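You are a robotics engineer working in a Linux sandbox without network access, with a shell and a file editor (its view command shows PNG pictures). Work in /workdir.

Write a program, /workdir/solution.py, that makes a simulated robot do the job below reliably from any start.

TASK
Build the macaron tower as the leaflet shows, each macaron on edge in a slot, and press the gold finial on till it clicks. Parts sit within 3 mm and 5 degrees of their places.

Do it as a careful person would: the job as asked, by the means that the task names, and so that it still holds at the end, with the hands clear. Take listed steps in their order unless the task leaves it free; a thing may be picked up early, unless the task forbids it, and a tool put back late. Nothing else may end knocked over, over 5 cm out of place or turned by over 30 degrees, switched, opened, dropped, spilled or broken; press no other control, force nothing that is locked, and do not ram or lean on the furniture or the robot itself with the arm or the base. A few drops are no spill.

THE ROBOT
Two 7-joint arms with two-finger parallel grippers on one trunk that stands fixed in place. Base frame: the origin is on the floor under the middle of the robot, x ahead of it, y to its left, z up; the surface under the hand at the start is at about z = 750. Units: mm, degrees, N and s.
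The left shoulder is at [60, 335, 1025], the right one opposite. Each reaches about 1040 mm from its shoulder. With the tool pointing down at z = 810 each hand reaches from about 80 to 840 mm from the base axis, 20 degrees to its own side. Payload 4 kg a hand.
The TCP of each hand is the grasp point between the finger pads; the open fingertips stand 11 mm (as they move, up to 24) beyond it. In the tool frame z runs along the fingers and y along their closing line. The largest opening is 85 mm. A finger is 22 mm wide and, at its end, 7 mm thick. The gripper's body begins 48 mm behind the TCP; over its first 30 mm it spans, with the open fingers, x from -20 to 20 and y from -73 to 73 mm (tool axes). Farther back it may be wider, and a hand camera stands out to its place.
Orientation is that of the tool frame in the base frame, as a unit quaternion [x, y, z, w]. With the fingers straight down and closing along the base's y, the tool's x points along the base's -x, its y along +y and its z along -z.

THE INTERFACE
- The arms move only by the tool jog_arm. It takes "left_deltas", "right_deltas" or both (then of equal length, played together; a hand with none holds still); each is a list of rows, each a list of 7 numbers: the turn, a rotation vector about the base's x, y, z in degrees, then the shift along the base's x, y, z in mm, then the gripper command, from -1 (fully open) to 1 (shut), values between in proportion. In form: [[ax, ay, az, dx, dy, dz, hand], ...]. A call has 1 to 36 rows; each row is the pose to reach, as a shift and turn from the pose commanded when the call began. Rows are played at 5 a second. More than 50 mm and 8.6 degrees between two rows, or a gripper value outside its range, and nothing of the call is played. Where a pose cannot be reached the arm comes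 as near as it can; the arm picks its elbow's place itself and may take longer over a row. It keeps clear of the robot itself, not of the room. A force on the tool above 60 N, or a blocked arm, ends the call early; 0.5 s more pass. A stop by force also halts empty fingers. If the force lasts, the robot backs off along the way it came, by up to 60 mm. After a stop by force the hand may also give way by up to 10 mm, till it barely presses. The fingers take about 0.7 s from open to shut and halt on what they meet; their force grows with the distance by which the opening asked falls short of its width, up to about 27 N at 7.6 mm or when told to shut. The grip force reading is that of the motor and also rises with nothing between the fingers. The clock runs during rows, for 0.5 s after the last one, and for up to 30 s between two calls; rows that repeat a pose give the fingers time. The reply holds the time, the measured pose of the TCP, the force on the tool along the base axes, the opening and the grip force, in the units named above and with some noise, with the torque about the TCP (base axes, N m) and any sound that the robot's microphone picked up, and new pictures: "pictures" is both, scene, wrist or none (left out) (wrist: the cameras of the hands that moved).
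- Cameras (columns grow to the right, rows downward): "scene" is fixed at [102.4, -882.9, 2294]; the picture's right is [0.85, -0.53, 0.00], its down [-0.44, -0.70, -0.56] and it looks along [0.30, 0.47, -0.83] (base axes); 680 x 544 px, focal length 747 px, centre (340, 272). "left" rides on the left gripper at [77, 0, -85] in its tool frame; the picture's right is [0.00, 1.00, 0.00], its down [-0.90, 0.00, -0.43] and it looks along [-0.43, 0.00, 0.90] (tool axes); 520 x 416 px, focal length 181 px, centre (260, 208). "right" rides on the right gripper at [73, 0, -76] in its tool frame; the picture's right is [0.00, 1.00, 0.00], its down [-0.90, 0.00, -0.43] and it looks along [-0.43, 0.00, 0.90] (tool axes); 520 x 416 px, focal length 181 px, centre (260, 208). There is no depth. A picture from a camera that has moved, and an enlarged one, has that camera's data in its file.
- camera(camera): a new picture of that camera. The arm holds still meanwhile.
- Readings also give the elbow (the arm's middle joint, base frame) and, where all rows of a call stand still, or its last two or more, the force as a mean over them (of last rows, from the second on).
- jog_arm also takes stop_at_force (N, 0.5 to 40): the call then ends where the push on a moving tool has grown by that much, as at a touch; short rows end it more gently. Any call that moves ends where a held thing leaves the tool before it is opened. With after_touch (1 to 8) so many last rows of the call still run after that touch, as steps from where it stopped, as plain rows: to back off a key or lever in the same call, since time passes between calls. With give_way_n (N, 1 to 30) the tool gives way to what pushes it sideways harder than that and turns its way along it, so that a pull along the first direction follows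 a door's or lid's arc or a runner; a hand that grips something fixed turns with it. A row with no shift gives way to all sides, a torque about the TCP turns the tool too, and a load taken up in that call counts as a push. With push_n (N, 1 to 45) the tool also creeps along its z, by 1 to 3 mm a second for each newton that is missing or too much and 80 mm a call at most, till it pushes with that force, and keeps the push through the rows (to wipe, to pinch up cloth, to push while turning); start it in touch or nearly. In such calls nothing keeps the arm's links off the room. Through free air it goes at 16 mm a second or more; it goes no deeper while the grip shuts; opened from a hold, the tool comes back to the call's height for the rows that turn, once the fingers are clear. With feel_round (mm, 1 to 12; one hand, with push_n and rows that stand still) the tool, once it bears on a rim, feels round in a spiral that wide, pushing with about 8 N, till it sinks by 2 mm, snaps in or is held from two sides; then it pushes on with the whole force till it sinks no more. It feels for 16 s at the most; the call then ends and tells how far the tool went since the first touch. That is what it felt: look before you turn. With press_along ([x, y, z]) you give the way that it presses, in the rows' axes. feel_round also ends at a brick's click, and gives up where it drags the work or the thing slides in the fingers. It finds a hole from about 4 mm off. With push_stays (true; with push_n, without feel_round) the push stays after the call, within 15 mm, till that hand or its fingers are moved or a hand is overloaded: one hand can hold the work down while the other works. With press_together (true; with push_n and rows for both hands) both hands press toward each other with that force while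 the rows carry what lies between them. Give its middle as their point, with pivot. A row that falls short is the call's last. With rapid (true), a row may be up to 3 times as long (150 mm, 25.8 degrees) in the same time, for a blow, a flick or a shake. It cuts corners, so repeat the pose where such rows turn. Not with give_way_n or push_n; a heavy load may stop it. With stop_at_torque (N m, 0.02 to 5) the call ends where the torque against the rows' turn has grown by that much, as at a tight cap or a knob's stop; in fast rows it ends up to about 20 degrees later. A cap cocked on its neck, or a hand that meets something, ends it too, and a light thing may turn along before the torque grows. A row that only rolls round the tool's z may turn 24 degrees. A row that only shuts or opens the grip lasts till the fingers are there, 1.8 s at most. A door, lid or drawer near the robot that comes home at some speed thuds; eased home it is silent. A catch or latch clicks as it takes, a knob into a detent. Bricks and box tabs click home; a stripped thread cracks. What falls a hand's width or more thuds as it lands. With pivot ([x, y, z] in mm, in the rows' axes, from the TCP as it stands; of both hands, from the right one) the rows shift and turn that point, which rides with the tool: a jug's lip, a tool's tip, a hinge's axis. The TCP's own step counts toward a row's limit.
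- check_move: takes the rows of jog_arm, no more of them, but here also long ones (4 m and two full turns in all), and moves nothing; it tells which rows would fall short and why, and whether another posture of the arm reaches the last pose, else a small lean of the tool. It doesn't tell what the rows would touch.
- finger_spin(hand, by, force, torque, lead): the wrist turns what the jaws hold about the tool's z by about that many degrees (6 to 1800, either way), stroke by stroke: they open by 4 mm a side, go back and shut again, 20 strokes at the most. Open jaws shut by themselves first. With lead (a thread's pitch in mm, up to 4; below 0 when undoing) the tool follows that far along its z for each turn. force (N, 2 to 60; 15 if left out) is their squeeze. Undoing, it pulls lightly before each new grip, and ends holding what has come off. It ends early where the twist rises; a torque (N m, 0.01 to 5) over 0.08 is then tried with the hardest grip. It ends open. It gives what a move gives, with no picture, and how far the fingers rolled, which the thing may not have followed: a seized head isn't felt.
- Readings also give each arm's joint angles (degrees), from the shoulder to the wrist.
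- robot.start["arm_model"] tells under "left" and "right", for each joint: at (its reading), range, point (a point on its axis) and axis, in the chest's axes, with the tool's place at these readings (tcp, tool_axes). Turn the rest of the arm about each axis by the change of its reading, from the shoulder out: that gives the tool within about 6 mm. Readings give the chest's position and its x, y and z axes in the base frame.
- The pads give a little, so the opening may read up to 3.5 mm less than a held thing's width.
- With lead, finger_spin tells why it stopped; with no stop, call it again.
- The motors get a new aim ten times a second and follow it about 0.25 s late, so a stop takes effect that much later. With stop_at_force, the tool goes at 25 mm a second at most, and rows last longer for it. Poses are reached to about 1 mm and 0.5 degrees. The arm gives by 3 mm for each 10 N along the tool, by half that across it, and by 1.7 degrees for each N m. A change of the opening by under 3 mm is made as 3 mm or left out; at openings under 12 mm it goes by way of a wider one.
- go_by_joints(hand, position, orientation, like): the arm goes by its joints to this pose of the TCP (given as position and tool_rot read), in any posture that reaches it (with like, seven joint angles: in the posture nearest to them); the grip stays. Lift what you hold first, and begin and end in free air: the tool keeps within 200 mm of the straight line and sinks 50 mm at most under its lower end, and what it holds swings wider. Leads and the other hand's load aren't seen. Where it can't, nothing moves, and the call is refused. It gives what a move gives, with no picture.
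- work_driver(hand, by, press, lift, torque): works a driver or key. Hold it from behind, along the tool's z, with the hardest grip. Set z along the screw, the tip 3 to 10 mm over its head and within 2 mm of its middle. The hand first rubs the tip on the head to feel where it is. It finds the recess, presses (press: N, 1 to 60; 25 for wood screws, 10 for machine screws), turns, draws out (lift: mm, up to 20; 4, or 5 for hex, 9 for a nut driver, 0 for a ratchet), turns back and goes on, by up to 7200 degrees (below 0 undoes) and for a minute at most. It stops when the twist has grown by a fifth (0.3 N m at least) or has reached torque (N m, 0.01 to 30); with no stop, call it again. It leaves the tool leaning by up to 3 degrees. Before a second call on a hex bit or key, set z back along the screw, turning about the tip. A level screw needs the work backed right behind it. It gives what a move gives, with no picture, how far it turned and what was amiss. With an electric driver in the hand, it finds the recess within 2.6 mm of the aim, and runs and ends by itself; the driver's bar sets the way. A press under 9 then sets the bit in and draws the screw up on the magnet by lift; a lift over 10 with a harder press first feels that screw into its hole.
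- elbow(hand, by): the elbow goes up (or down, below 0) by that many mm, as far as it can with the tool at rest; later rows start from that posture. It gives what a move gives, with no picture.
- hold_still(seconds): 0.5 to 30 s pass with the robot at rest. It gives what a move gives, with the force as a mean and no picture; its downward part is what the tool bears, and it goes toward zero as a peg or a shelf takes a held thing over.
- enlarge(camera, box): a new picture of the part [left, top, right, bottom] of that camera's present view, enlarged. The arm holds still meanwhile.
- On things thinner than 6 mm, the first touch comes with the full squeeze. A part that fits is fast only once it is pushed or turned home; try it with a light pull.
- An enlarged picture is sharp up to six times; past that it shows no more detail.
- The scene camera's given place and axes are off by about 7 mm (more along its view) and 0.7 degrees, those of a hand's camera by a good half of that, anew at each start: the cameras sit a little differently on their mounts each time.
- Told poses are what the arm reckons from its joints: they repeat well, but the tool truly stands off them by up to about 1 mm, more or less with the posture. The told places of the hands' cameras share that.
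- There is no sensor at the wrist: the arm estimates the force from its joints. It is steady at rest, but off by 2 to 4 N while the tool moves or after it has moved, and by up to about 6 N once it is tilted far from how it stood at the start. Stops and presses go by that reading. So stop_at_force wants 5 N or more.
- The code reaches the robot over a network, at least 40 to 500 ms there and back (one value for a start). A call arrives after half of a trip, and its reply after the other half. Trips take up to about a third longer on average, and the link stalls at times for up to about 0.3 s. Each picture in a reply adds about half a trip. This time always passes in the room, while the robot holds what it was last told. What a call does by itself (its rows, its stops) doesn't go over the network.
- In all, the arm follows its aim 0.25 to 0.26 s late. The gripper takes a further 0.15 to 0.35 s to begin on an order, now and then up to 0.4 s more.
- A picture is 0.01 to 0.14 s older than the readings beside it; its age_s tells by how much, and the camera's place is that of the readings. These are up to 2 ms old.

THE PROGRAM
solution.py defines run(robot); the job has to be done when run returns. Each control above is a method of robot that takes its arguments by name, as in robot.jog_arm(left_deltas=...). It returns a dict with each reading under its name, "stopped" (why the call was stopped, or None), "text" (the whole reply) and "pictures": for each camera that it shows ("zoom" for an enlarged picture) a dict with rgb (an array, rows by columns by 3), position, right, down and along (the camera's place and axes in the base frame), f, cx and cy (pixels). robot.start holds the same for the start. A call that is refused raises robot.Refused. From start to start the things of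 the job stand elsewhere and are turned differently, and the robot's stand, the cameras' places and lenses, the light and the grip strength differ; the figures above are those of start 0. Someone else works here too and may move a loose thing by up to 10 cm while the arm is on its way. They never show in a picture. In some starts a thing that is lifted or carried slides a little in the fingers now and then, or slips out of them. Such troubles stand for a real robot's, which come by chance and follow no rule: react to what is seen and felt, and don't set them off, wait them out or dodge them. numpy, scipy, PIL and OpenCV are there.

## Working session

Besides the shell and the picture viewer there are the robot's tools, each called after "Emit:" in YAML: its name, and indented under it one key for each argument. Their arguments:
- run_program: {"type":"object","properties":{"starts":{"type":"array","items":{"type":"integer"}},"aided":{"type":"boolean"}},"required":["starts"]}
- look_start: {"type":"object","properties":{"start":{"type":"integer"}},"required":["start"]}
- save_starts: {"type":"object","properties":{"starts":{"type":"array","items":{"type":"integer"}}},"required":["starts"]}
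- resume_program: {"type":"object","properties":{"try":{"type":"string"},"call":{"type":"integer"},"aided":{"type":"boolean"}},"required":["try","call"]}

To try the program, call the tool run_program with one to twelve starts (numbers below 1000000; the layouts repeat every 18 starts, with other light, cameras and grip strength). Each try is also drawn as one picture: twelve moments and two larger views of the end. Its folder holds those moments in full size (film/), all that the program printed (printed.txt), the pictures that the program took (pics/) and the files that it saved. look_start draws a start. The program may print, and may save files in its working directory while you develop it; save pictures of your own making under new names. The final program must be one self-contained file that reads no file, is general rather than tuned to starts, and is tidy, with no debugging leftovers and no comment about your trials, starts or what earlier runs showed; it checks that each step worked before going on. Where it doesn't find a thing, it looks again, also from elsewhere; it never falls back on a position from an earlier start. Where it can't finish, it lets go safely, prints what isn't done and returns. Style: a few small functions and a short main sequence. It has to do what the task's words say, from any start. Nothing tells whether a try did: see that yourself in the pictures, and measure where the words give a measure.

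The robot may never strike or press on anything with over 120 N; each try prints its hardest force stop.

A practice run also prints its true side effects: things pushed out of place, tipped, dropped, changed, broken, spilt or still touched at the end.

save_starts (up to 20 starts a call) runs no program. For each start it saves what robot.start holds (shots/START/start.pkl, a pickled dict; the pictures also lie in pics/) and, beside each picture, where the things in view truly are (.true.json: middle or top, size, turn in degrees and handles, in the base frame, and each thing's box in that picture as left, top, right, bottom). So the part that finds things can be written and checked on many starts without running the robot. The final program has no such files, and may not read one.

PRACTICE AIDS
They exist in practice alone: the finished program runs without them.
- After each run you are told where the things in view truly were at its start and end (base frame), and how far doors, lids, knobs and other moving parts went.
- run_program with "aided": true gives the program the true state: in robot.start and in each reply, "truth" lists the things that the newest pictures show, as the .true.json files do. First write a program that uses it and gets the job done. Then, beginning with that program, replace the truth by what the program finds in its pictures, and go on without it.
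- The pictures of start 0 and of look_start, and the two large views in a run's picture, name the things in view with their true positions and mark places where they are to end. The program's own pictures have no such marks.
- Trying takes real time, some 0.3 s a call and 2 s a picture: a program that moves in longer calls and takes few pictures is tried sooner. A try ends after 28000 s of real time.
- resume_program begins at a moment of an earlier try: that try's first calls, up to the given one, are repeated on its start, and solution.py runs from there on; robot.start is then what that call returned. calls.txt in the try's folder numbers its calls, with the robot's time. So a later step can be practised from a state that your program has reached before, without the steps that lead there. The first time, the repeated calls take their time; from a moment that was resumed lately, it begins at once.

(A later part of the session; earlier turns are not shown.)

Emit:
run_program:
  starts: [2,5,8,10,12,13,14,16]
  aided: true

```text
start 2: the program ran to its end; ended at 1209 s after 928 calls; force stops 0; side effects: none; picture: runs/026_start2/film.png
truly, at the start (base frame, mm): tower base middle [690.0, 49.0, 773.0], turned -176.0 degrees; tower column middle [523.0, 388.0, 776.0], turned 75.0 degrees; large tier middle [833.0, 389.0, 768.0], turned 18.0 degrees; tower column middle [402.0, -264.0, 776.0], turned -7.0 degrees; small tier middle [854.0, -261.0, 768.0], turned 154.0 degrees; purple macaron middle [553.0, 318.0, 780.0], turned 0.0 degrees; purple macaron middle [557.0, -190.0, 780.0], turned -33.0 degrees; purple macaron middle [627.0, 202.0, 780.0], turned 0.0 degrees; purple macaron middle [650.0, -181.0, 780.0], turned -33.0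 degrees; purple macaron middle [553.0, 202.0, 780.0], turned 0.0 degrees; teal macaron middle [619.0, -229.0, 780.0], turned -33.0 degrees; teal macaron middle [553.0, 260.0, 780.0], turned 0.0 degrees; teal macaron middle [627.0, 318.0, 780.0], turned 0.0 degrees; teal macaron middle [525.0, -238.0, 780.0], turned -33.0 degrees; white macaron middle [588.0, -141.0, 780.0], turned -33.0 degrees; white macaron middle [627.0, 260.0, 780.0], turned 0.0 degrees
truly, at the end (base frame, mm): tower base middle [690.0, 49.0, 773.0], turned -176.0 degrees; tower column middle [523.0, 388.0, 776.0], turned 75.0 degrees; large tier middle [833.0, 389.0, 768.0], turned 18.0 degrees; tower column middle [402.0, -264.0, 776.0], turned -7.0 degrees; small tier middle [854.0, -261.0, 768.0], turned 154.0 degrees; purple macaron middle [398.0, -17.0, 770.0], turned 30.0 degrees; purple macaron middle [435.0, -98.0, 770.0], turned 50.0 degrees; purple macaron middle [449.0, 63.0, 770.0], turned 150.0 degrees; purple macaron middle [650.0, -181.0, 780.0], turned -33.0 degrees; purple macaron middle [516.0, -153.0, 763.0], turned 6.0 degrees; teal macaron middle [619.0, -229.0, 780.0], turned -33.0 degrees; teal macaron middle [553.0, 260.0, 780.0], turned 0.0 degrees; teal macaron middle [627.0, 318.0, 780.0], turned 0.0 degrees; teal macaron middle [525.0, -238.0, 780.0], turned -33.0 degrees; white macaron middle [588.0, -141.0, 780.0], turned -33.0 degrees; white macaron middle [627.0, 260.0, 780.0], turned 0.0 degrees
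Stopped: the purple macaron does not go in. Not do

start 5: the program ran to its end; ended at 1154 s after 886 calls; force stops 0; side effects: none; picture: runs/026_start5/film.png
truly, at the start (base frame, mm): tower base middle [649.0, 0.0, 773.0], turned -86.0 degrees; tower column middle [478.0, 115.0, 776.0], turned 92.0 degrees; large tier middle [807.0, 357.0, 768.0], turned 156.0 degrees; tower column middle [727.0, -179.0, 776.0], turned -166.0 degrees; small tier middle [774.0, -359.0, 768.0], turned 1.0 degrees; purple macaron middle [569.0, 290.0, 780.0], turned -10.0 degrees; purple macaron middle [464.0, -243.0, 780.0], turned 18.0 degrees; purple macaron middle [621.0, 163.0, 780.0], turned -10.0 degrees; purple macaron middle [516.0, -165.0, 780.0], turned 18.0 degrees; purple macaron middle [548.0, 176.0, 780.0], turned -10.0 degrees; teal macaron middle [534.0, -221.0, 780.0], turned 18.0 degrees; teal macaron middle [558.0, 233.0, 780.0], turned -10.0 degrees; teal macaron middle [642.0, 277.0, 780.0], turned -10.0 degrees; teal macaron middle [481.0, -298.0, 780.0], turned 18.0 degrees; white macaron middle [446.0, -188.0, 780.0], turned 18.0 degrees; white macaron middle [631.0, 220.0, 780.0], turned -10.0 degrees
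truly, at the end (base frame, mm): tower base middle [649.0, 0.0, 773.0], turned -86.0 degrees; tower column middle [478.0, 115.0, 776.0], turned 92.0 degrees; large tier middle [807.0, 357.0, 768.0], turned 156.0 degrees; tower column middle [727.0, -179.0, 776.0], turned -166.0 degrees; small tier middle [774.0, -359.0, 768.0], turned 1.0 degrees; purple macaron middle [452.0, -3.0, 770.0], turned 31.0 degrees; purple macaron middle [464.0, -243.0, 780.0], turned 18.0 degrees; purple macaron middle [397.0, 76.0, 770.0], turned 150.0 degrees; purple macaron middle [516.0, -165.0, 780.0], turned 18.0 degrees; purple macaron middle [406.0, -95.0, 770.0], turned -150.0 degrees; teal macaron middle [534.0, -221.0, 780.0], turned 18.0 degrees; teal macaron middle [558.0, 233.0, 780.0], turned -10.0 degrees; teal macaron middle [642.0, 277.0, 780.0], turned -10.0 degrees; teal macaron middle [481.0, -298.0, 780.0], turned 18.0 degrees; white macaron middle [446.0, -188.0, 780.0], turned 18.0 degrees; white macaron middle [631.0, 220.0, 780.0], turned -10.0 degrees
Stopped: the purple macaron does not go in. Not do

start 8: the program ran to its end; ended at 1513 s after 1216 calls; force stops 0; side effects: none; picture: runs/026_start8/film.png
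truly, at the start (base frame, mm): tower base middle [701.0, 37.0, 773.0], turned 82.0 degrees; tower column middle [410.0, 263.0, 776.0], turned -82.0 degrees; large tier middle [586.0, 476.0, 768.0], turned 12.0 degrees; tower column middle [592.0, -204.0, 776.0], turned -41.0 degrees; small tier middle [884.0, -275.0, 768.0], turned 98.0 degrees; purple macaron middle [536.0, 310.0, 780.0], turned 13.0 degrees; purple macaron middle [453.0, -69.0, 780.0], turned 9.0 degrees; purple macaron middle [635.0, 214.0, 780.0], turned 13.0 degrees; purple macaron middle [517.0, 0.0, 780.0], turned 9.0 degrees; purple macaron middle [563.0, 197.0, 780.0], turned 13.0 degrees; teal macaron middle [526.0, -58.0, 780.0], turned 9.0 degrees; teal macaron middle [550.0, 254.0, 780.0], turned 13.0 degrees; teal macaron middle [608.0, 327.0, 780.0], turned 13.0 degrees; teal macaron middle [462.0, -127.0, 780.0], turned 9.0 degrees; white macaron middle [444.0, -12.0, 780.0], turned 9.0 degrees; white macaron middle [622.0, 271.0, 780.0], turned 13.0 degrees
truly, at the end (base frame, mm): tower base middle [699.0, 35.0, 773.0], turned 81.0 degrees; tower column middle [410.0, 263.0, 776.0], turned -82.0 degrees; large tier middle [586.0, 476.0, 768.0], turned 12.0 degrees; tower column middle [592.0, -204.0, 776.0], turned -41.0 degrees; small tier middle [884.0, -275.0, 768.0], turned 98.0 degrees; purple macaron middle [731.0, 98.0, 784.0], turned 63.0 degrees; purple macaron middle [766.0, 25.0, 784.0], turned 171.0 degrees; purple macaron middle [637.0, 3.0, 784.0], turned -152.0 degrees; purple macaron middle [710.0, -33.0, 784.0], turned 99.0 degrees; purple macaron middle [649.0, 84.0, 784.0], turned 136.0 degrees; teal macaron middle [526.0, -58.0, 780.0], turned 9.0 degrees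; teal macaron middle [550.0, 254.0, 780.0], turned 13.0 degrees; teal macaron middle [608.0, 327.0, 780.0], turned 13.0 degrees; teal macaron middle [462.0, -127.0, 780.0], turned 9.0 degrees; white macaron middle [444.0, -12.0, 780.0], turned 9.0 degrees; white macaron middle [622.0, 271.0, 780.0], turned 13.0 degrees
solution.py:1035: RuntimeWarning: invalid value encountered in arccos
  def _tool(T): return f"lean {np.degrees(np.arccos(-T[2,2])):.0f} camz {T[2,0]:.2f} head {np.degrees(np.arctan2(T[1,0],T[0,0])):.0f}"
Stopped: no purple macaron is in sight and within

start 10: the program ran to its end; ended at 1187 s after 974 calls; force stops 0; side effects: none; picture: runs/026_start10/film.png
truly, at the start (base frame, mm): tower base middle [722.0, 45.0, 773.0], turned -94.0 degrees; tower column middle [639.0, 414.0, 776.0], turned 11.0 degrees; large tier middle [834.0, 386.0, 768.0], turned -86.0 degrees; tower column middle [592.0, -365.0, 776.0], turned -100.0 degrees; small tier middle [850.0, -330.0, 768.0], turned -143.0 degrees; purple macaron middle [554.0, 308.0, 780.0], turned 15.0 degrees; purple macaron middle [554.0, -213.0, 780.0], turned -3.0 degrees; purple macaron middle [655.0, 215.0, 780.0], turned 15.0 degrees; purple macaron middle [630.0, -159.0, 780.0], turned -3.0 degrees; purple macaron middle [584.0, 196.0, 780.0], turned 15.0 degrees; teal macaron middle [628.0, -217.0, 780.0], turned -3.0 degrees; teal macaron middle [569.0, 252.0, 780.0], turned 15.0 degrees; teal macaron middle [625.0, 327.0, 780.0], turned 15.0 degrees; teal macaron middle [551.0, -271.0, 780.0], turned -3.0 degrees; white macaron middle [556.0, -155.0, 780.0], turned -3.0 degrees; white macaron middle [640.0, 271.0, 780.0], turned 15.0 degrees
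truly, at the end (base frame, mm): tower base middle [722.0, 45.0, 773.0], turned -94.0 degrees; tower column middle [639.0, 414.0, 776.0], turned 11.0 degrees; large tier middle [834.0, 386.0, 768.0], turned -86.0 degrees; tower column middle [592.0, -365.0, 776.0], turned -100.0 degrees; small tier middle [850.0, -330.0, 768.0], turned -143.0 degrees; purple macaron middle [449.0, -5.0, 770.0], turned -30.0 degrees; purple macaron middle [554.0, -213.0, 780.0], turned -3.0 degrees; purple macaron middle [408.0, -79.0, 770.0], turned 149.0 degrees; purple macaron middle [538.0, -35.0, 770.0], turned 150.0 degrees; purple macaron middle [488.0, 84.0, 770.0], turned -29.0 degrees; teal macaron middle [628.0, -217.0, 780.0], turned -3.0 degrees; teal macaron middle [569.0, 252.0, 780.0], turned 15.0 degrees; teal macaron middle [625.0, 327.0, 780.0], turned 15.0 degrees; teal macaron middle [551.0, -271.0, 780.0], turned -3.0 degrees; white macaron middle [556.0, -155.0, 780.0], turned -3.0 degrees; white macaron middle [640.0, 271.0, 780.0], turned 15.0 degrees
Stopped: the purple macaron does not go in. Not do

start 12: the program ran to its end; ended at 837 s after 687 calls; force stops 0; side effects: none; picture: runs/026_start12/film.png
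truly, at the start (base frame, mm): tower base middle [662.0, -8.0, 773.0], turned 102.0 degrees; tower column middle [707.0, 394.0, 776.0], turned -32.0 degrees; large tier middle [858.0, 271.0, 768.0], turned -84.0 degrees; tower column middle [599.0, -386.0, 776.0], turned 95.0 degrees; small tier middle [853.0, -297.0, 768.0], turned -86.0 degrees; purple macaron middle [627.0, 272.0, 780.0], turned 2.0 degrees; purple macaron middle [612.0, -234.0, 780.0], turned -1.0 degrees; purple macaron middle [706.0, 160.0, 780.0], turned 2.0 degrees; purple macaron middle [687.0, -177.0, 780.0], turned -1.0 degrees; purple macaron middle [632.0, 156.0, 780.0], turned 2.0 degrees; teal macaron middle [686.0, -235.0, 780.0], turned -1.0 degrees; teal macaron middle [630.0, 214.0, 780.0], turned 2.0 degrees; teal macaron middle [701.0, 275.0, 780.0], turned 2.0 degrees; teal macaron middle [612.0, -292.0, 780.0], turned -1.0 degrees; white macaron middle [613.0, -176.0, 780.0], turned -1.0 degrees; white macaron middle [703.0, 218.0, 780.0], turned 2.0 degrees
truly, at the end (base frame, mm): tower base middle [662.0, -8.0, 773.0], turned 102.0 degrees; large tier middle [662.0, -8.0, 842.0], turned -114.0 degrees; small tier middle [663.0, -8.0, 906.0], turned -114.0 degrees; purple macaron middle [616.0, -60.0, 784.0], turned 48.0 degrees; purple macaron middle [697.0, -67.0, 784.0], turned -60.0 degrees; purple macaron middle [598.0, 20.0, 784.0], turned -24.0 degrees; teal macaron middle [710.0, -30.0, 848.0], turned -24.0 degrees; teal macaron middle [614.0, 13.0, 848.0], turned -24.0 degrees; teal macaron middle [640.0, -57.0, 848.0], turned 65.0 degrees; white macaron middle [694.0, 15.0, 912.0], turned 36.0 degrees; white macaron middle [625.0, 9.0, 912.0], turned -24.0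 degrees; white macaron middle [667.0, -47.0, 912.0], turned 96.0 degrees; tower finial middle [663.0, -8.0, 941.0], turned -90.0 degrees; macaron rack middle [649.0, -234.0, 763.0], turned -91.0 degrees
The tower is built.

start 13: the program ran to its end; ended at 1013 s after 882 calls; force stops 0; side effects: tw purple1 broken; picture: runs/026_start13/film.png
truly, at the start (base frame, mm): tower base middle [723.0, 44.0, 773.0], turned -94.0 degrees; tower column middle [742.0, 446.0, 776.0], turned -145.0 degrees; large tier middle [769.0, 264.0, 768.0], turned -73.0 degrees; tower column middle [456.0, -285.0, 776.0], turned -122.0 degrees; small tier middle [800.0, -151.0, 768.0], turned 173.0 degrees; purple macaron middle [498.0, 237.0, 780.0], turned -5.0 degrees; purple macaron middle [604.0, -193.0, 780.0], turned 3.0 degrees; purple macaron middle [562.0, 115.0, 780.0], turned -5.0 degrees; purple macaron middle [675.0, -132.0, 780.0], turned 3.0 degrees; purple macaron middle [489.0, 121.0, 780.0], turned -5.0 degrees; teal macaron middle [678.0, -190.0, 780.0], turned 3.0 degrees; teal macaron middle [494.0, 179.0, 780.0], turned -5.0 degrees; teal macaron middle [572.0, 230.0, 780.0], turned -5.0 degrees; teal macaron middle [607.0, -251.0, 780.0], turned 3.0 degrees; white macaron middle [601.0, -136.0, 780.0], turned 3.0 degrees; white macaron middle [567.0, 173.0, 780.0], turned -5.0 degrees
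truly, at the end (base frame, mm): tower base middle [723.0, 44.0, 773.0], turned -94.0 degrees; tower column middle [742.0, 446.0, 776.0], turned -145.0 degrees; large tier middle [769.0, 264.0, 768.0], turned -73.0 degrees; tower column middle [456.0, -285.0, 776.0], turned -122.0 degrees; small tier middle [800.0, -151.0, 768.0], turned 173.0 degrees; purple macaron middle [450.0, -7.0, 770.0], turned -28.0 degrees; purple macaron middle [604.0, -193.0, 780.0], turned 3.0 degrees; purple macaron middle [539.0, -34.0, 770.0], turned -89.0 degrees; purple macaron middle [675.0, -132.0, 780.0], turned 3.0 degrees; teal macaron middle [678.0, -190.0, 780.0], turned 3.0 degrees; teal macaron middle [494.0, 179.0, 780.0], turned -5.0 degrees; teal macaron middle [572.0, 230.0, 780.0], turned -5.0 degrees; teal macaron middle [607.0, -251.0, 780.0], turned 3.0 degrees; white macaron middle [601.0, -136.0, 780.0], turned 3.0 degrees; white macaron middle [567.0, 173.0, 780.0], turned -5.0 degrees; white macaron middle [681.0, -248.0, 780.0], turned 3.0 degrees
Stopped: the purple macaron slipped out of the fin

start 14: the program ran to its end; ended at 1105 s after 874 calls; force stops 0; side effects: tw purple1 is still touched; picture: runs/026_start14/film.png
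truly, at the start (base frame, mm): tower base middle [689.0, 98.0, 773.0], turned -92.0 degrees; tower column middle [466.0, 397.0, 776.0], turned -176.0 degrees; large tier middle [795.0, 369.0, 768.0], turned -93.0 degrees; tower column middle [809.0, -108.0, 776.0], turned 68.0 degrees; small tier middle [859.0, -227.0, 768.0], turned 166.0 degrees; purple macaron middle [550.0, 361.0, 780.0], turned 0.0 degrees; purple macaron middle [545.0, -119.0, 780.0], turned -33.0 degrees; purple macaron middle [623.0, 244.0, 780.0], turned 0.0 degrees; purple macaron middle [639.0, -111.0, 780.0], turned -33.0 degrees; purple macaron middle [549.0, 245.0, 780.0], turned 0.0 degrees; teal macaron middle [607.0, -159.0, 780.0], turned -33.0 degrees; teal macaron middle [549.0, 303.0, 780.0], turned 0.0 degrees; teal macaron middle [624.0, 360.0, 780.0], turned 0.0 degrees; teal macaron middle [513.0, -167.0, 780.0], turned -33.0 degrees; white macaron middle [577.0, -70.0, 780.0], turned -33.0 degrees; white macaron middle [623.0, 302.0, 780.0], turned 0.0 degrees
truly, at the end (base frame, mm): tower base middle [689.0, 98.0, 773.0], turned -92.0 degrees; tower column middle [466.0, 397.0, 776.0], turned -176.0 degrees; large tier middle [795.0, 369.0, 768.0], turned -93.0 degrees; tower column middle [809.0, -108.0, 776.0], turned 68.0 degrees; small tier middle [859.0, -227.0, 768.0], turned 166.0 degrees; purple macaron middle [370.0, -370.0, 1065.0], turned 90.0 degrees; purple macaron middle [447.0, -6.0, 770.0], turned -134.0 degrees; purple macaron middle [401.0, -85.0, 770.0], turned 30.0 degrees; purple macaron middle [505.0, 74.0, 770.0], turned 50.0 degrees; purple macaron middle [410.0, 74.0, 770.0], turned -30.0 degrees; teal macaron middle [607.0, -159.0, 780.0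], turned -33.0 degrees; teal macaron middle [549.0, 303.0, 780.0], turned 0.0 degrees; teal macaron middle [624.0, 360.0, 780.0], turned 0.0 degrees; teal macaron middle [513.0, -167.0, 780.0], turned -33.0 degrees; white macaron middle [577.0, -70.0, 780.0], turned -33.0 degrees; white macaron middle [623.0, 302.0, 780.0], turned 0.0 degrees
Stopped: the purple macaron slipped out of the fin

start 16: the program ran to its end; ended at 1597 s after 1270 calls; force stops 0; side effects: none; picture: runs/026_start16/film.png
truly, at the start (base frame, mm): tower base middle [634.0, 98.0, 773.0], turned -179.0 degrees; tower column middle [549.0, 517.0, 776.0], turned -121.0 degrees; large tier middle [796.0, 486.0, 768.0], turned 113.0 degrees; tower column middle [554.0, -343.0, 776.0], turned -42.0 degrees; small tier middle [787.0, -286.0, 768.0], turned -176.0 degrees; purple macaron middle [504.0, 390.0, 780.0], turned 2.0 degrees; purple macaron middle [577.0, -154.0, 780.0], turned -12.0 degrees; purple macaron middle [583.0, 277.0, 780.0], turned 2.0 degrees; purple macaron middle [661.0, -113.0, 780.0], turned -12.0 degrees; purple macaron middle [509.0, 274.0, 780.0], turned 2.0 degrees; teal macaron middle [649.0, -169.0, 780.0], turned -12.0 degrees; teal macaron middle [507.0, 332.0, 780.0], turned 2.0 degrees; teal macaron middle [578.0, 393.0, 780.0], turned 2.0 degrees; teal macaron middle [565.0, -211.0, 780.0], turned -12.0 degrees; white macaron middle [588.0, -98.0, 780.0], turned -12.0 degrees; white macaron middle [581.0, 335.0, 780.0], turned 2.0 degrees
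truly, at the end (base frame, mm): tower base middle [634.0, 98.0, 773.0], turned -179.0 degrees; tower column middle [549.0, 517.0, 776.0], turned -121.0 degrees; large tier middle [796.0, 486.0, 768.0], turned 113.0 degrees; tower column middle [554.0, -343.0, 776.0], turned -42.0 degrees; small tier middle [787.0, -286.0, 768.0], turned -176.0 degrees; purple macaron middle [676.0, 44.0, 784.0], turned 126.0 degrees; purple macaron middle [468.0, 143.0, 770.0], turned -32.0 degrees; purple macaron middle [448.0, -7.0, 770.0], turned -90.0 degrees; purple macaron middle [455.0, -205.0, 770.0], turned 31.0 degrees; purple macaron middle [397.0, 72.0, 770.0], turned -149.0 degrees; teal macaron middle [649.0, -169.0, 780.0], turned -12.0 degrees; teal macaron middle [507.0, 333.0, 780.0], turned 2.0 degrees; teal macaron middle [578.0, 394.0, 780.0], turned 2.0 degrees; teal macaron middle [565.0, -211.0, 780.0], turned -12.0 degrees; white macaron middle [588.0, -98.0, 780.0], turned -12.0 degrees; white macaron middle [581.0, 336.0, 780.0], turned 2.0 degrees
Stopped: the purple macaron does not go in. Not do
```

```bash
cd /workdir && ls && wc -l src/* && diff -r tmp/src_v15 src | head -400
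```

```text
dev
pics
runs
shots
solution.py
src
start0
tmp
   80 src/a_geometry.py
   87 src/b_parts.py
  189 src/c_seeing.py
  139 src/d_arm.py
  105 src/e_plan.py
  372 src/f_job.py
  972 total
diff -r tmp/src_v15/a_geometry.py src/a_geometry.py
2,3c2
< import itertools
< from dataclasses import dataclass
---
> from dataclasses import dataclass, replace
diff -r tmp/src_v15/b_parts.py src/b_parts.py
18c18
<     slots: int = 0  # plates only: the slots, their distance from the middle, and the radius of the gold ring
---
>     slots: tuple = ()  # plates only: what each slot holds, their distance from the middle, and the gold ring's radius
44c44
<     return Kind(name, "ring", solids, HUB, 30, [(0, foot + HUB)], slots=slots, slot_radius=slot_radius, ring=ring)
---
>     return Kind(name, "ring", solids, HUB + PEG, 15, [(0, foot + HUB + PEG)], slots=(None,) * slots, slot_radius=slot_radius, ring=ring)
60c60
<     return turn(Z, np.arange(kind.slots) * 360 / kind.slots) @ shift(kind.slot_radius * X)
---
>     return turn(Z, np.linspace(0, 360, len(kind.slots), endpoint=False)) @ shift(kind.slot_radius * X)
71c71
<     spins = turn(Z, np.arange(0, 360, 360 / kind.slots if kind.slots else 5))
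---
>     spins = turn(Z, np.linspace(0, 360, len(kind.slots) or 72, endpoint=False))
diff -r tmp/src_v15/c_seeing.py src/c_seeing.py
2a3,7
> # A fit's leeway along and about the axes: of the tool for a held part, else of the robot's base.
> AT_REST, TUMBLED = (10, 10, .1, .1, .1, 15), (10, 10, 15, 20, 20, 20)
> JUST_SET, IN_HAND = (2, 2, 1, 3, 3, 4), (3, .3, 3, 1, 8, 1)
> 
> 
65,68c70,76
<         crests = [np.linspace((-9, y, WALL), (9, y, WALL), 6) for y in (-16.3, 16.3)]
<         walls = np.array([apply(slot, crest) for slot in slot_frames(kind) for crest in crests])
<         return [("ring", "ridge", 2.6, ring, unit(np.cross(Z, ring))),
<                 ("wall", "ridge", 1.6, walls.reshape(-1, 3), unit(np.gradient(walls, axis=1)).reshape(-1, 3))]
---
>         found = [("ring", "ridge", 2.6, ring, unit(np.cross(Z, ring)))]
>         crests = np.vstack([np.linspace((-9, y, WALL), (9, y, WALL), 6) for y in (-16.3, 16.3)])
>         filling = np.array([(-7, 0, 38.7), (0, 0, 40), (7, 0, 38.7)])
>         for slot, held in zip(slot_frames(kind), kind.slots):
>             *sign, points = (held.colour, "groove", 4, filling) if held else ("wall", "ridge", 1.6, crests)
>             found.append((*sign, apply(slot, points), np.tile(slot[:3, 0], (len(points), 1))))
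>         return found
169a178,187
> 
> 
> def locate(view, guesses, leeway=AT_REST):
>     """The best fit of a part at rest; or, where that is poor, of one that lies aslant or on top of something."""
>     part, share = best_fit(view, guesses, leeway)
>     if share < .6:
>         tumbled, better = best_fit(view, guesses, TUMBLED)
>         if better > max(share + .15, .6) and TABLE + 8 < tumbled.grip_point()[2] < TABLE + 220:
>             return tumbled, better
>     return part, share
diff -r tmp/src_v15/d_arm.py src/d_arm.py
23,24c23,25
<         self.gap, self.stopped = reply[f"{self.side}_finger_gap"], reply.get("stopped")
<         self.clicked |= "click" in reply.get("text", "")
---
>         self.gap, self.squeeze = reply[f"{self.side}_finger_gap"], reply[f"{self.side}_grip_force"]
>         self.stopped = reply.get("stopped") or ""
>         self.clicked |= any(sound in str(reply.get("heard")) for sound in ("click", "snap"))
70c71
<         if self.held and self.gap < 20:
---
>         if self.held and (self.squeeze < 1 or "left the tool" in self.stopped):
101a103,105
>     def stay(self, rows, **options):
>         self.order(self.robot.jog_arm, **{f"{self.side}_deltas": [[0] * 6 + [1 - 2 * self.opening / 85]] * rows}, **options)
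> 
104c108,116
<         self.order(self.robot.jog_arm, **{f"{self.side}_deltas": [[0] * 6 + [1 - 2 * opening / 85]] * 3})
---
>         self.stay(3)
> 
>     def grip(self, kind, width):
>         """Shuts on a part, on a macaron only till it just holds; tells whether the part is between the fingers."""
>         for short in (1.8, 4.8) if kind in MACARONS else (9,):
>             self.fingers(width - short)
>             if self.squeeze > 1.2 or self.gap > self.opening + 1:
>                 return abs(self.gap - width) < 4
>         return False
diff -r tmp/src_v15/e_plan.py src/e_plan.py
15c15
<             for slot in slot_frames(part.kind) if part.kind.slots else []:
---
>             for slot in slot_frames(part.kind):
17c17
<         bodies += [outline + WALL * Z for outline in racks]
---
>         bodies += [outline + (WALL + 2) * Z for outline in racks]
49a50,54
> def seen_end_on(kind, ways):
>     """Whether, at these tool poses in its frame, the camera looks too nearly along a gold part to tell its tilt."""
>     return (kind.colour == "gold") & (abs(ways[..., 2, :3] @ unit(np.array([-77, 0, 100]))) > .9)
> 
> 
51c56
<     """Ways to take a part: tool poses in its frame with the fingertips at its grip point, the width, the least depth."""
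---
>     """Ways to take a part, the better sort first: tool poses in its frame, fingertips at its grip point, and the width."""
53,56c58,59
<     families = [((spins[::2, None] @ turn(Y, np.arange(0, 360, 5))).reshape(-1, 4, 4), kind.width, 3.5)]
<     if kind in MACARONS:
<         families.insert(0, (np.r_[spins @ turn(X, 90), spins @ turn(X, -90)], THICKNESS, -3))
<     for turns, width, least in families:
---
>     sorts = [(np.r_[spins @ turn(X, 90), spins @ turn(X, -90)], THICKNESS)] if kind in MACARONS else []
>     for turns, width in sorts + [((spins[::2, None] @ turn(Y, np.arange(0, 360, 5))).reshape(-1, 4, 4), kind.width)]:
59,60c62
<         if usable.any():
<             yield shift(kind.grip * Z) @ turns[usable] @ shift(-finger_tip(width) * Z), width, least
---
>         yield shift(kind.grip * Z) @ turns[usable] @ shift(-finger_tip(width) * Z), width
77,78c79,81
<     for ways, width, least in grasps(part):
<         costs = effort(arm, part.pose @ ways)
---
>     least = -2 if part.kind in MACARONS else 3.5
>     for rank, (ways, width) in enumerate(grasps(part)):
>         costs = effort(arm, part.pose @ ways) + rank + 2 * seen_end_on(part.kind, ways)
diff -r tmp/src_v15/f_job.py src/f_job.py
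3,4d2
< # A fit's leeway along and about the axes: of the base for a part at rest or just set, of the tool for a held one.
< AT_REST, JUST_SET, IN_HAND = (10, 10, .1, .1, .1, 15), (2, 2, 1, 3, 3, 4), (3, .3, 3, 1, 8, 1)
41c39
< def find_plate(arm, wide, kind, height, leeway=1):
---
> def find_plate(arm, wide, kind, height, leeway=1, headings=None):
43,44c41,42
<     guesses = [Part(kind, shift(spot) @ turn(Z, heading)) for heading in range(0, 360 // kind.slots, 10)]
<     part, share = best_fit(arm.look_at(guesses[0]), guesses, (10, 10, leeway, .1, .1, 15))
---
>     guesses = [Part(kind, shift(spot) @ turn(Z, heading)) for heading in headings or range(0, 360 // len(kind.slots), 10)]
>     part, share = locate(arm.look_at(guesses[0]), guesses, (10, 10, leeway, .1, .1, 15))
53c51,52
<         for tilt, height in [(90, RACK + SEAT)] if in_rack and kind in MACARONS else kind.stances:
---
>         for tilt, height in kind.stances:
>             height += RACK * in_rack * (kind in MACARONS)
58c57
<     part, share = best_fit(view, guesses, AT_REST)
---
>     part, share = locate(view, guesses)
64,65c63,64
<     def is_new(point):
<         return all(np.linalg.norm((point - part.grip_point())[:2]) > 24 for part in job.tower + job.loose)
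---
>     def known():
>         return np.array([part.grip_point() for part in job.tower + job.loose])
69c68
<         part = job.missing(kind) and find_plate(arm, wide, kind, TABLE + kind.stances[0][1] - HUB)
---
>         part = job.missing(kind) and find_plate(arm, wide, kind, TABLE + kind.stances[0][1] - kind.grip)
74c73,74
<             if is_new(point) and any(job.missing(kind) > 0 for kind in LEAFLET if kind.colour == colour):
---
>             apart = np.linalg.norm(wide.project(known()) - wide.project(point), axis=1) * wide.depth(known()) / wide.focal
>             if apart.min() > 20 and any(job.missing(kind) for kind in LEAFLET if kind.colour == colour):
76c76
<                 if part and is_new(part.grip_point()):
---
>                 if part and job.missing(part.kind) and np.linalg.norm(known() - part.grip_point(), axis=1).min() > 22:
81c81
<     """Finds the loose parts afresh, from further lookouts if the first ones don't show them all."""
---
>     """Finds the tower and the loose parts afresh, from further lookouts if the first ones don't show them all."""
82a83,86
>     middle = job.top_plate().pose[:3, 3]
>     arm = job.arms[int(middle[1] < 0)]
>     job.go(arm, pointing([*middle[:2], middle[2] + 220], 0))
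>     check_tower(job, arm)
86c90
<                 if any(job.missing(kind) > 0 for kind in LEAFLET):
---
>                 if lookouts is LOOKOUTS[0] or any(job.missing(kind) for kind in LEAFLET):
100c104
<         base = find_plate(arm, arm.view(arm.picture), BASE, TABLE + BASE.stances[0][1] - HUB, 20)
---
>         base = find_plate(arm, arm.view(arm.picture), BASE, TABLE + BASE.stances[0][1] - BASE.grip, 20)
136,141c140,146
<     part = Part(arm.held.kind, arm.pose @ arm.held.pose)
<     arm.look()
<     pose, share = fit(arm.look_at(part, masked=False), part.kind, part.pose, IN_HAND, arm.pose)
<     slide = offset(part.pose @ shift(part.kind.grip * Z), pose @ shift(part.kind.grip * Z))
<     if share > .3 and np.linalg.norm(slide) > (2.5 if part.kind is COLUMN else 0):
<         arm.held.pose = inverse(arm.pose) @ pose
---
>     kind, pose = arm.held.kind, arm.pose @ arm.held.pose
>     if not seen_end_on(kind, inverse(arm.held.pose)):
>         arm.look()
>         found, share = fit(arm.look_at(Part(kind, pose), masked=False), kind, pose, IN_HAND, arm.pose)
>         slide = offset(pose @ shift(kind.grip * Z), found @ shift(kind.grip * Z))
>         if share > .4 and np.linalg.norm(slide) > (3 if kind is COLUMN else 0):
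>             arm.held.pose = inverse(arm.pose) @ found
147c152,155
<     pose, share = fit(arm.look_at(top), top.kind, top.pose, (3, 3, .3, .1, .1, 2))
---
>     seats = (top.pose @ slot_frames(top.kind) @ shift(SEAT * Z))[:, :3, 3]
>     laden = replace(top.kind, slots=[next((part.kind for part in job.tower if np.linalg.norm(part.pose[:3, 3] - seat) < 9), None)
>                                      for seat in seats])
>     pose, share = fit(arm.look_at(top), laden, top.pose, (3, 3, .3, .1, .1, 2))
149c157,158
<         found = find_plate(arm, wide, top.kind, top.pose[2, 3])
---
>         heading = twist(X, top.pose[:3, 0], Z)
>         found = find_plate(arm, wide, laden, top.pose[2, 3], headings=[heading + by for by in range(-32, 33, 8)])
152,155c161,164
<         pose = min(found.pose @ look_alikes(top.kind), key=lambda alike: np.linalg.norm(offset(top.pose, alike)))
<     change = pose @ inverse(top.pose)
<     for part in job.tower:
<         part.pose = change @ part.pose
---
>         pose = found.pose
>     moved, slid = pose @ inverse(top.pose), shift((pose - top.pose)[:3, 3])
>     for level, part in enumerate(job.tower):
>         part.pose = (moved if share < .42 or level >= job.tower.index(top) else slid) @ part.pose
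161c170
< ASIDES = np.r_[[[0, 0, 0]], circle(1.8, 0, 5)[[0, 2, 4, 1, 3]]]  # where to try when a part does not go in
---
> ASIDES = np.r_[[[0, 0, 0]], circle(2, 0, 4)]  # where to try when a part does not go in
186a196
>     costs[[np.linalg.norm((part.pose - job.tower[0].pose)[:2, 3]) < BASE.ring for part in parts]] -= 1e4  # in the way
207,208c217,218
<     arm, part = plan.arm, plan.part
<     job.go(arm, shift(20 * Z) @ part.pose @ plan.grasp @ shift((-120 if part.kind.slots else -55) * Z))
---
>     arm, kind = plan.arm, plan.part.kind
>     job.go(arm, shift(20 * Z) @ plan.part.pose @ plan.grasp @ shift((-110 if kind.slots else -55) * Z))
211c221
<     part.pose, share = fit(arm.look_at(part), part.kind, part.pose, AT_REST)
---
>     part, share = locate(arm.look_at(plan.part), [plan.part])
213c223
<         raise Trouble(f"the {part.kind.name} is not where it was")
---
>         raise Trouble(f"the {kind.name} is not where it was")
217,219c227,228
<         raise Trouble(f"the fingers met something on the way to the {part.kind.name}")
<     arm.fingers(plan.width - (1.8 if part.kind in MACARONS else 9))
<     if abs(arm.gap - plan.width) > 3:
---
>         raise Trouble(f"the fingers met something on the way to the {kind.name}")
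>     if not arm.grip(kind, plan.width):
221,223c230,232
<         raise Trouble(f"the fingers missed the {part.kind.name}")
<     job.loose.remove(part)
<     arm.held = Part(part.kind, inverse(arm.pose) @ part.pose)
---
>         raise Trouble(f"the fingers missed the {kind.name}")
>     job.loose.remove(plan.part)
>     arm.held = Part(kind, inverse(arm.pose) @ part.pose)
256c265
<     """Presses the finial down with an edge of the shut fingertips until it clicks."""
---
>     """Presses the finial down with the shut fingertips until it clicks."""
258c267,268
<     tools = [pointing(top, heading, lean) @ shift([9, 0, -finger_tip(0)]) for heading in range(-90, 91, 15) for lean in (10, 20, 30, 40)]
---
>     tools = [pointing(top, heading, lean) @ shift([min(lean, 9), 0, -finger_tip(0)])
>              for heading in range(-90, 91, 15) for lean in (0, 10, 20, 30, 40)]
260c270
<     job.go(arm, shift(30 * Z) @ tool)
---
>     job.go(arm, shift(35 * Z) @ tool)
262,264c272,277
<     arm.jog(shift(10 * Z) @ tool, stop_at_force=9)
<     arm.jog(shift(-12 * Z) @ tool, step=.7, stop_at_force=36)
<     arm.jog(shift(30 * Z) @ tool)
---
>     if abs(lower(arm, shift(-8 * Z) @ tool) - 9) > 6:
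>         raise Trouble("the finial is not where it was")
>     for force in (18, 26, 34, 42):
>         if not any(arm.clicked for arm in job.arms):
>             arm.stay(8, push_n=force, press_along=[0, 0, -1])
>     arm.jog(shift(45 * Z) @ arm.pose)
269,270c282,293
< def put_on_tower(job, arm, seat, aside):
<     """Sets the held part into a seat; tells whether the arm can do so the way it holds the part."""
---
> def check_placed(job, arm, kind, seat):
>     """Makes sure that a part sits in its seat, and adds it to the tower."""
>     goal = job.top_plate().pose @ seat
>     arm.look()
>     pose, share = fit(arm.look_at(Part(kind, goal)), kind, goal, JUST_SET)
>     if share < .4 or np.linalg.norm((pose - goal)[:3, 3]) > 5 or dot(pose[:3, 2], goal[:3, 2]) < np.cos(np.radians(6)):
>         raise Trouble(f"the {kind.name} is not in its place")
>     job.tower.append(Part(kind, goal @ turn(Z, twist(goal[:3, 0], pose[:3, 0], Z) if kind.slots else 0)))
> 
> 
> def put_on_tower(job, arm, seat):
>     """Sets the held part into a seat; tells whether the arm could do so the way it holds the part."""
279c302
<         return put_on_tower(job, arm, seat, aside)
---
>         return put_on_tower(job, arm, seat)
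282,298c305,316
<     arm.jog(shift(28 * Z) @ tool())
<     check_grip(arm)
<     spare = np.clip(1.5 - job.relief().headroom(tool(), arm.gap), 1, kind.drop + 2) if kind.drop else -.5
<     short = lower(arm, shift(aside + spare * Z) @ tool())
<     if short > (9 if kind is FINIAL else 3):
<         arm.jog(shift(30 * Z) @ arm.pose)
<         raise Trouble(f"the {kind.name} did not go in")
<     outlook = tower_outlook(job, arm.pose, PURPLE)
<     let_go(arm)
<     arm.jog(arm.within_reach(shift(30 * Z) @ outlook))
<     goal = job.top_plate().pose @ seat
<     arm.look()
<     pose, share = fit(arm.look_at(Part(kind, goal)), kind, goal, (2, 2, 1, .1, .1, 4) if kind.slots else JUST_SET)
<     if share < .4:
<         raise Trouble(f"the {kind.name} is not in its place")
<     job.tower.append(Part(kind, pose if kind.slots else goal))
<     return True
---
>     for aside in ASIDES:
>         arm.jog(shift(28 * Z) @ tool())
>         check_grip(arm)
>         spare = np.clip(1.5 - job.relief().headroom(tool(), arm.gap), 1, kind.drop + 2) if kind.drop else -.5
>         if lower(arm, shift(aside + spare * Z) @ tool()) < (8 if kind is FINIAL else 3):
>             outlook = tower_outlook(job, arm.pose, PURPLE)
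>             let_go(arm)
>             arm.jog(arm.within_reach(shift(30 * Z) @ outlook))
>             check_placed(job, arm, kind, seat)
>             return True
>         arm.jog(shift(20 * Z) @ arm.pose)
>     return False
302,304c320,339
<     """Fills one of the seats with a part of this kind."""
<     plan, asides = None, None
<     for _ in range(12):
---
>     """Fills one of the seats with a part of this kind, if need be by way of the table and a new grip."""
>     for _ in range(3):
>         plan = choose(job, kind, seats)
>         pick(job, plan)
>         if put_on_tower(job, plan.arm, seats[plan.seat]):
>             del seats[plan.seat]
>             return
>         put_on_table(job, plan.arm)
>     raise Trouble(f"the {kind.name} does not go in")
> 
> 
> def empty_hands(job):
>     for arm in job.arms:
>         if arm.held:
>             put_on_table(job, arm)
> 
> 
> def persist(job, step, *arguments):
>     """Does a step. After a mishap it puts down what it holds, looks at everything again and starts the step over."""
>     for attempt in range(7):
306,312c341,344
<             if not (plan and plan.arm.held):
<                 plan, asides = choose(job, kind, seats), itertools.cycle(ASIDES)
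<                 pick(job, plan)
<             if put_on_tower(job, plan.arm, seats[plan.seat], next(asides)):
<                 del seats[plan.seat]
<                 return
<             put_on_table(job, plan.arm)
---
>             if attempt and step in (add_part, press_home):
>                 empty_hands(job)
>                 survey(job)
>             return step(job, *arguments)
315,317c347,348
<             if not (plan and plan.arm.held):
<                 survey(job)
<     raise Trouble(f"the {kind.name} could not be set")
---
>             reason = trouble
>     raise Trouble(reason)
324,325c355,356
<             job.tower = [calibrate(job, arm)]
<         survey(job)
---
>             job.tower = [persist(job, calibrate, arm)]
>         persist(job, survey)
328,329c359,360
<             add_part(job, kind, seats)
<         press_home(job)
---
>             persist(job, add_part, kind, seats)
>         persist(job, press_home)
331,336c362,372
<     except (Trouble, robot.Refused) as trouble:
<         print(f"Stopped: {trouble}. Not done:", ", ".join(kind.name for kind in LEAFLET[len(job.tower):]))
<     for arm in job.arms:
<         if arm.held:
<             put_on_table(job, arm)
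<         job.park(arm)
---
>     except Trouble as trouble:
>         left = [f"set the {kind.name}" for kind in LEAFLET[len(job.tower):]] + ["press the finial home"]
>         print(f"Stopped: {trouble}. Not done: {', '.join(left)}.")
>     try:
>         persist(job, empty_hands)
>         for arm in job.arms:
>             persist(job, Job.park, arm)
>     except Trouble as trouble:
```

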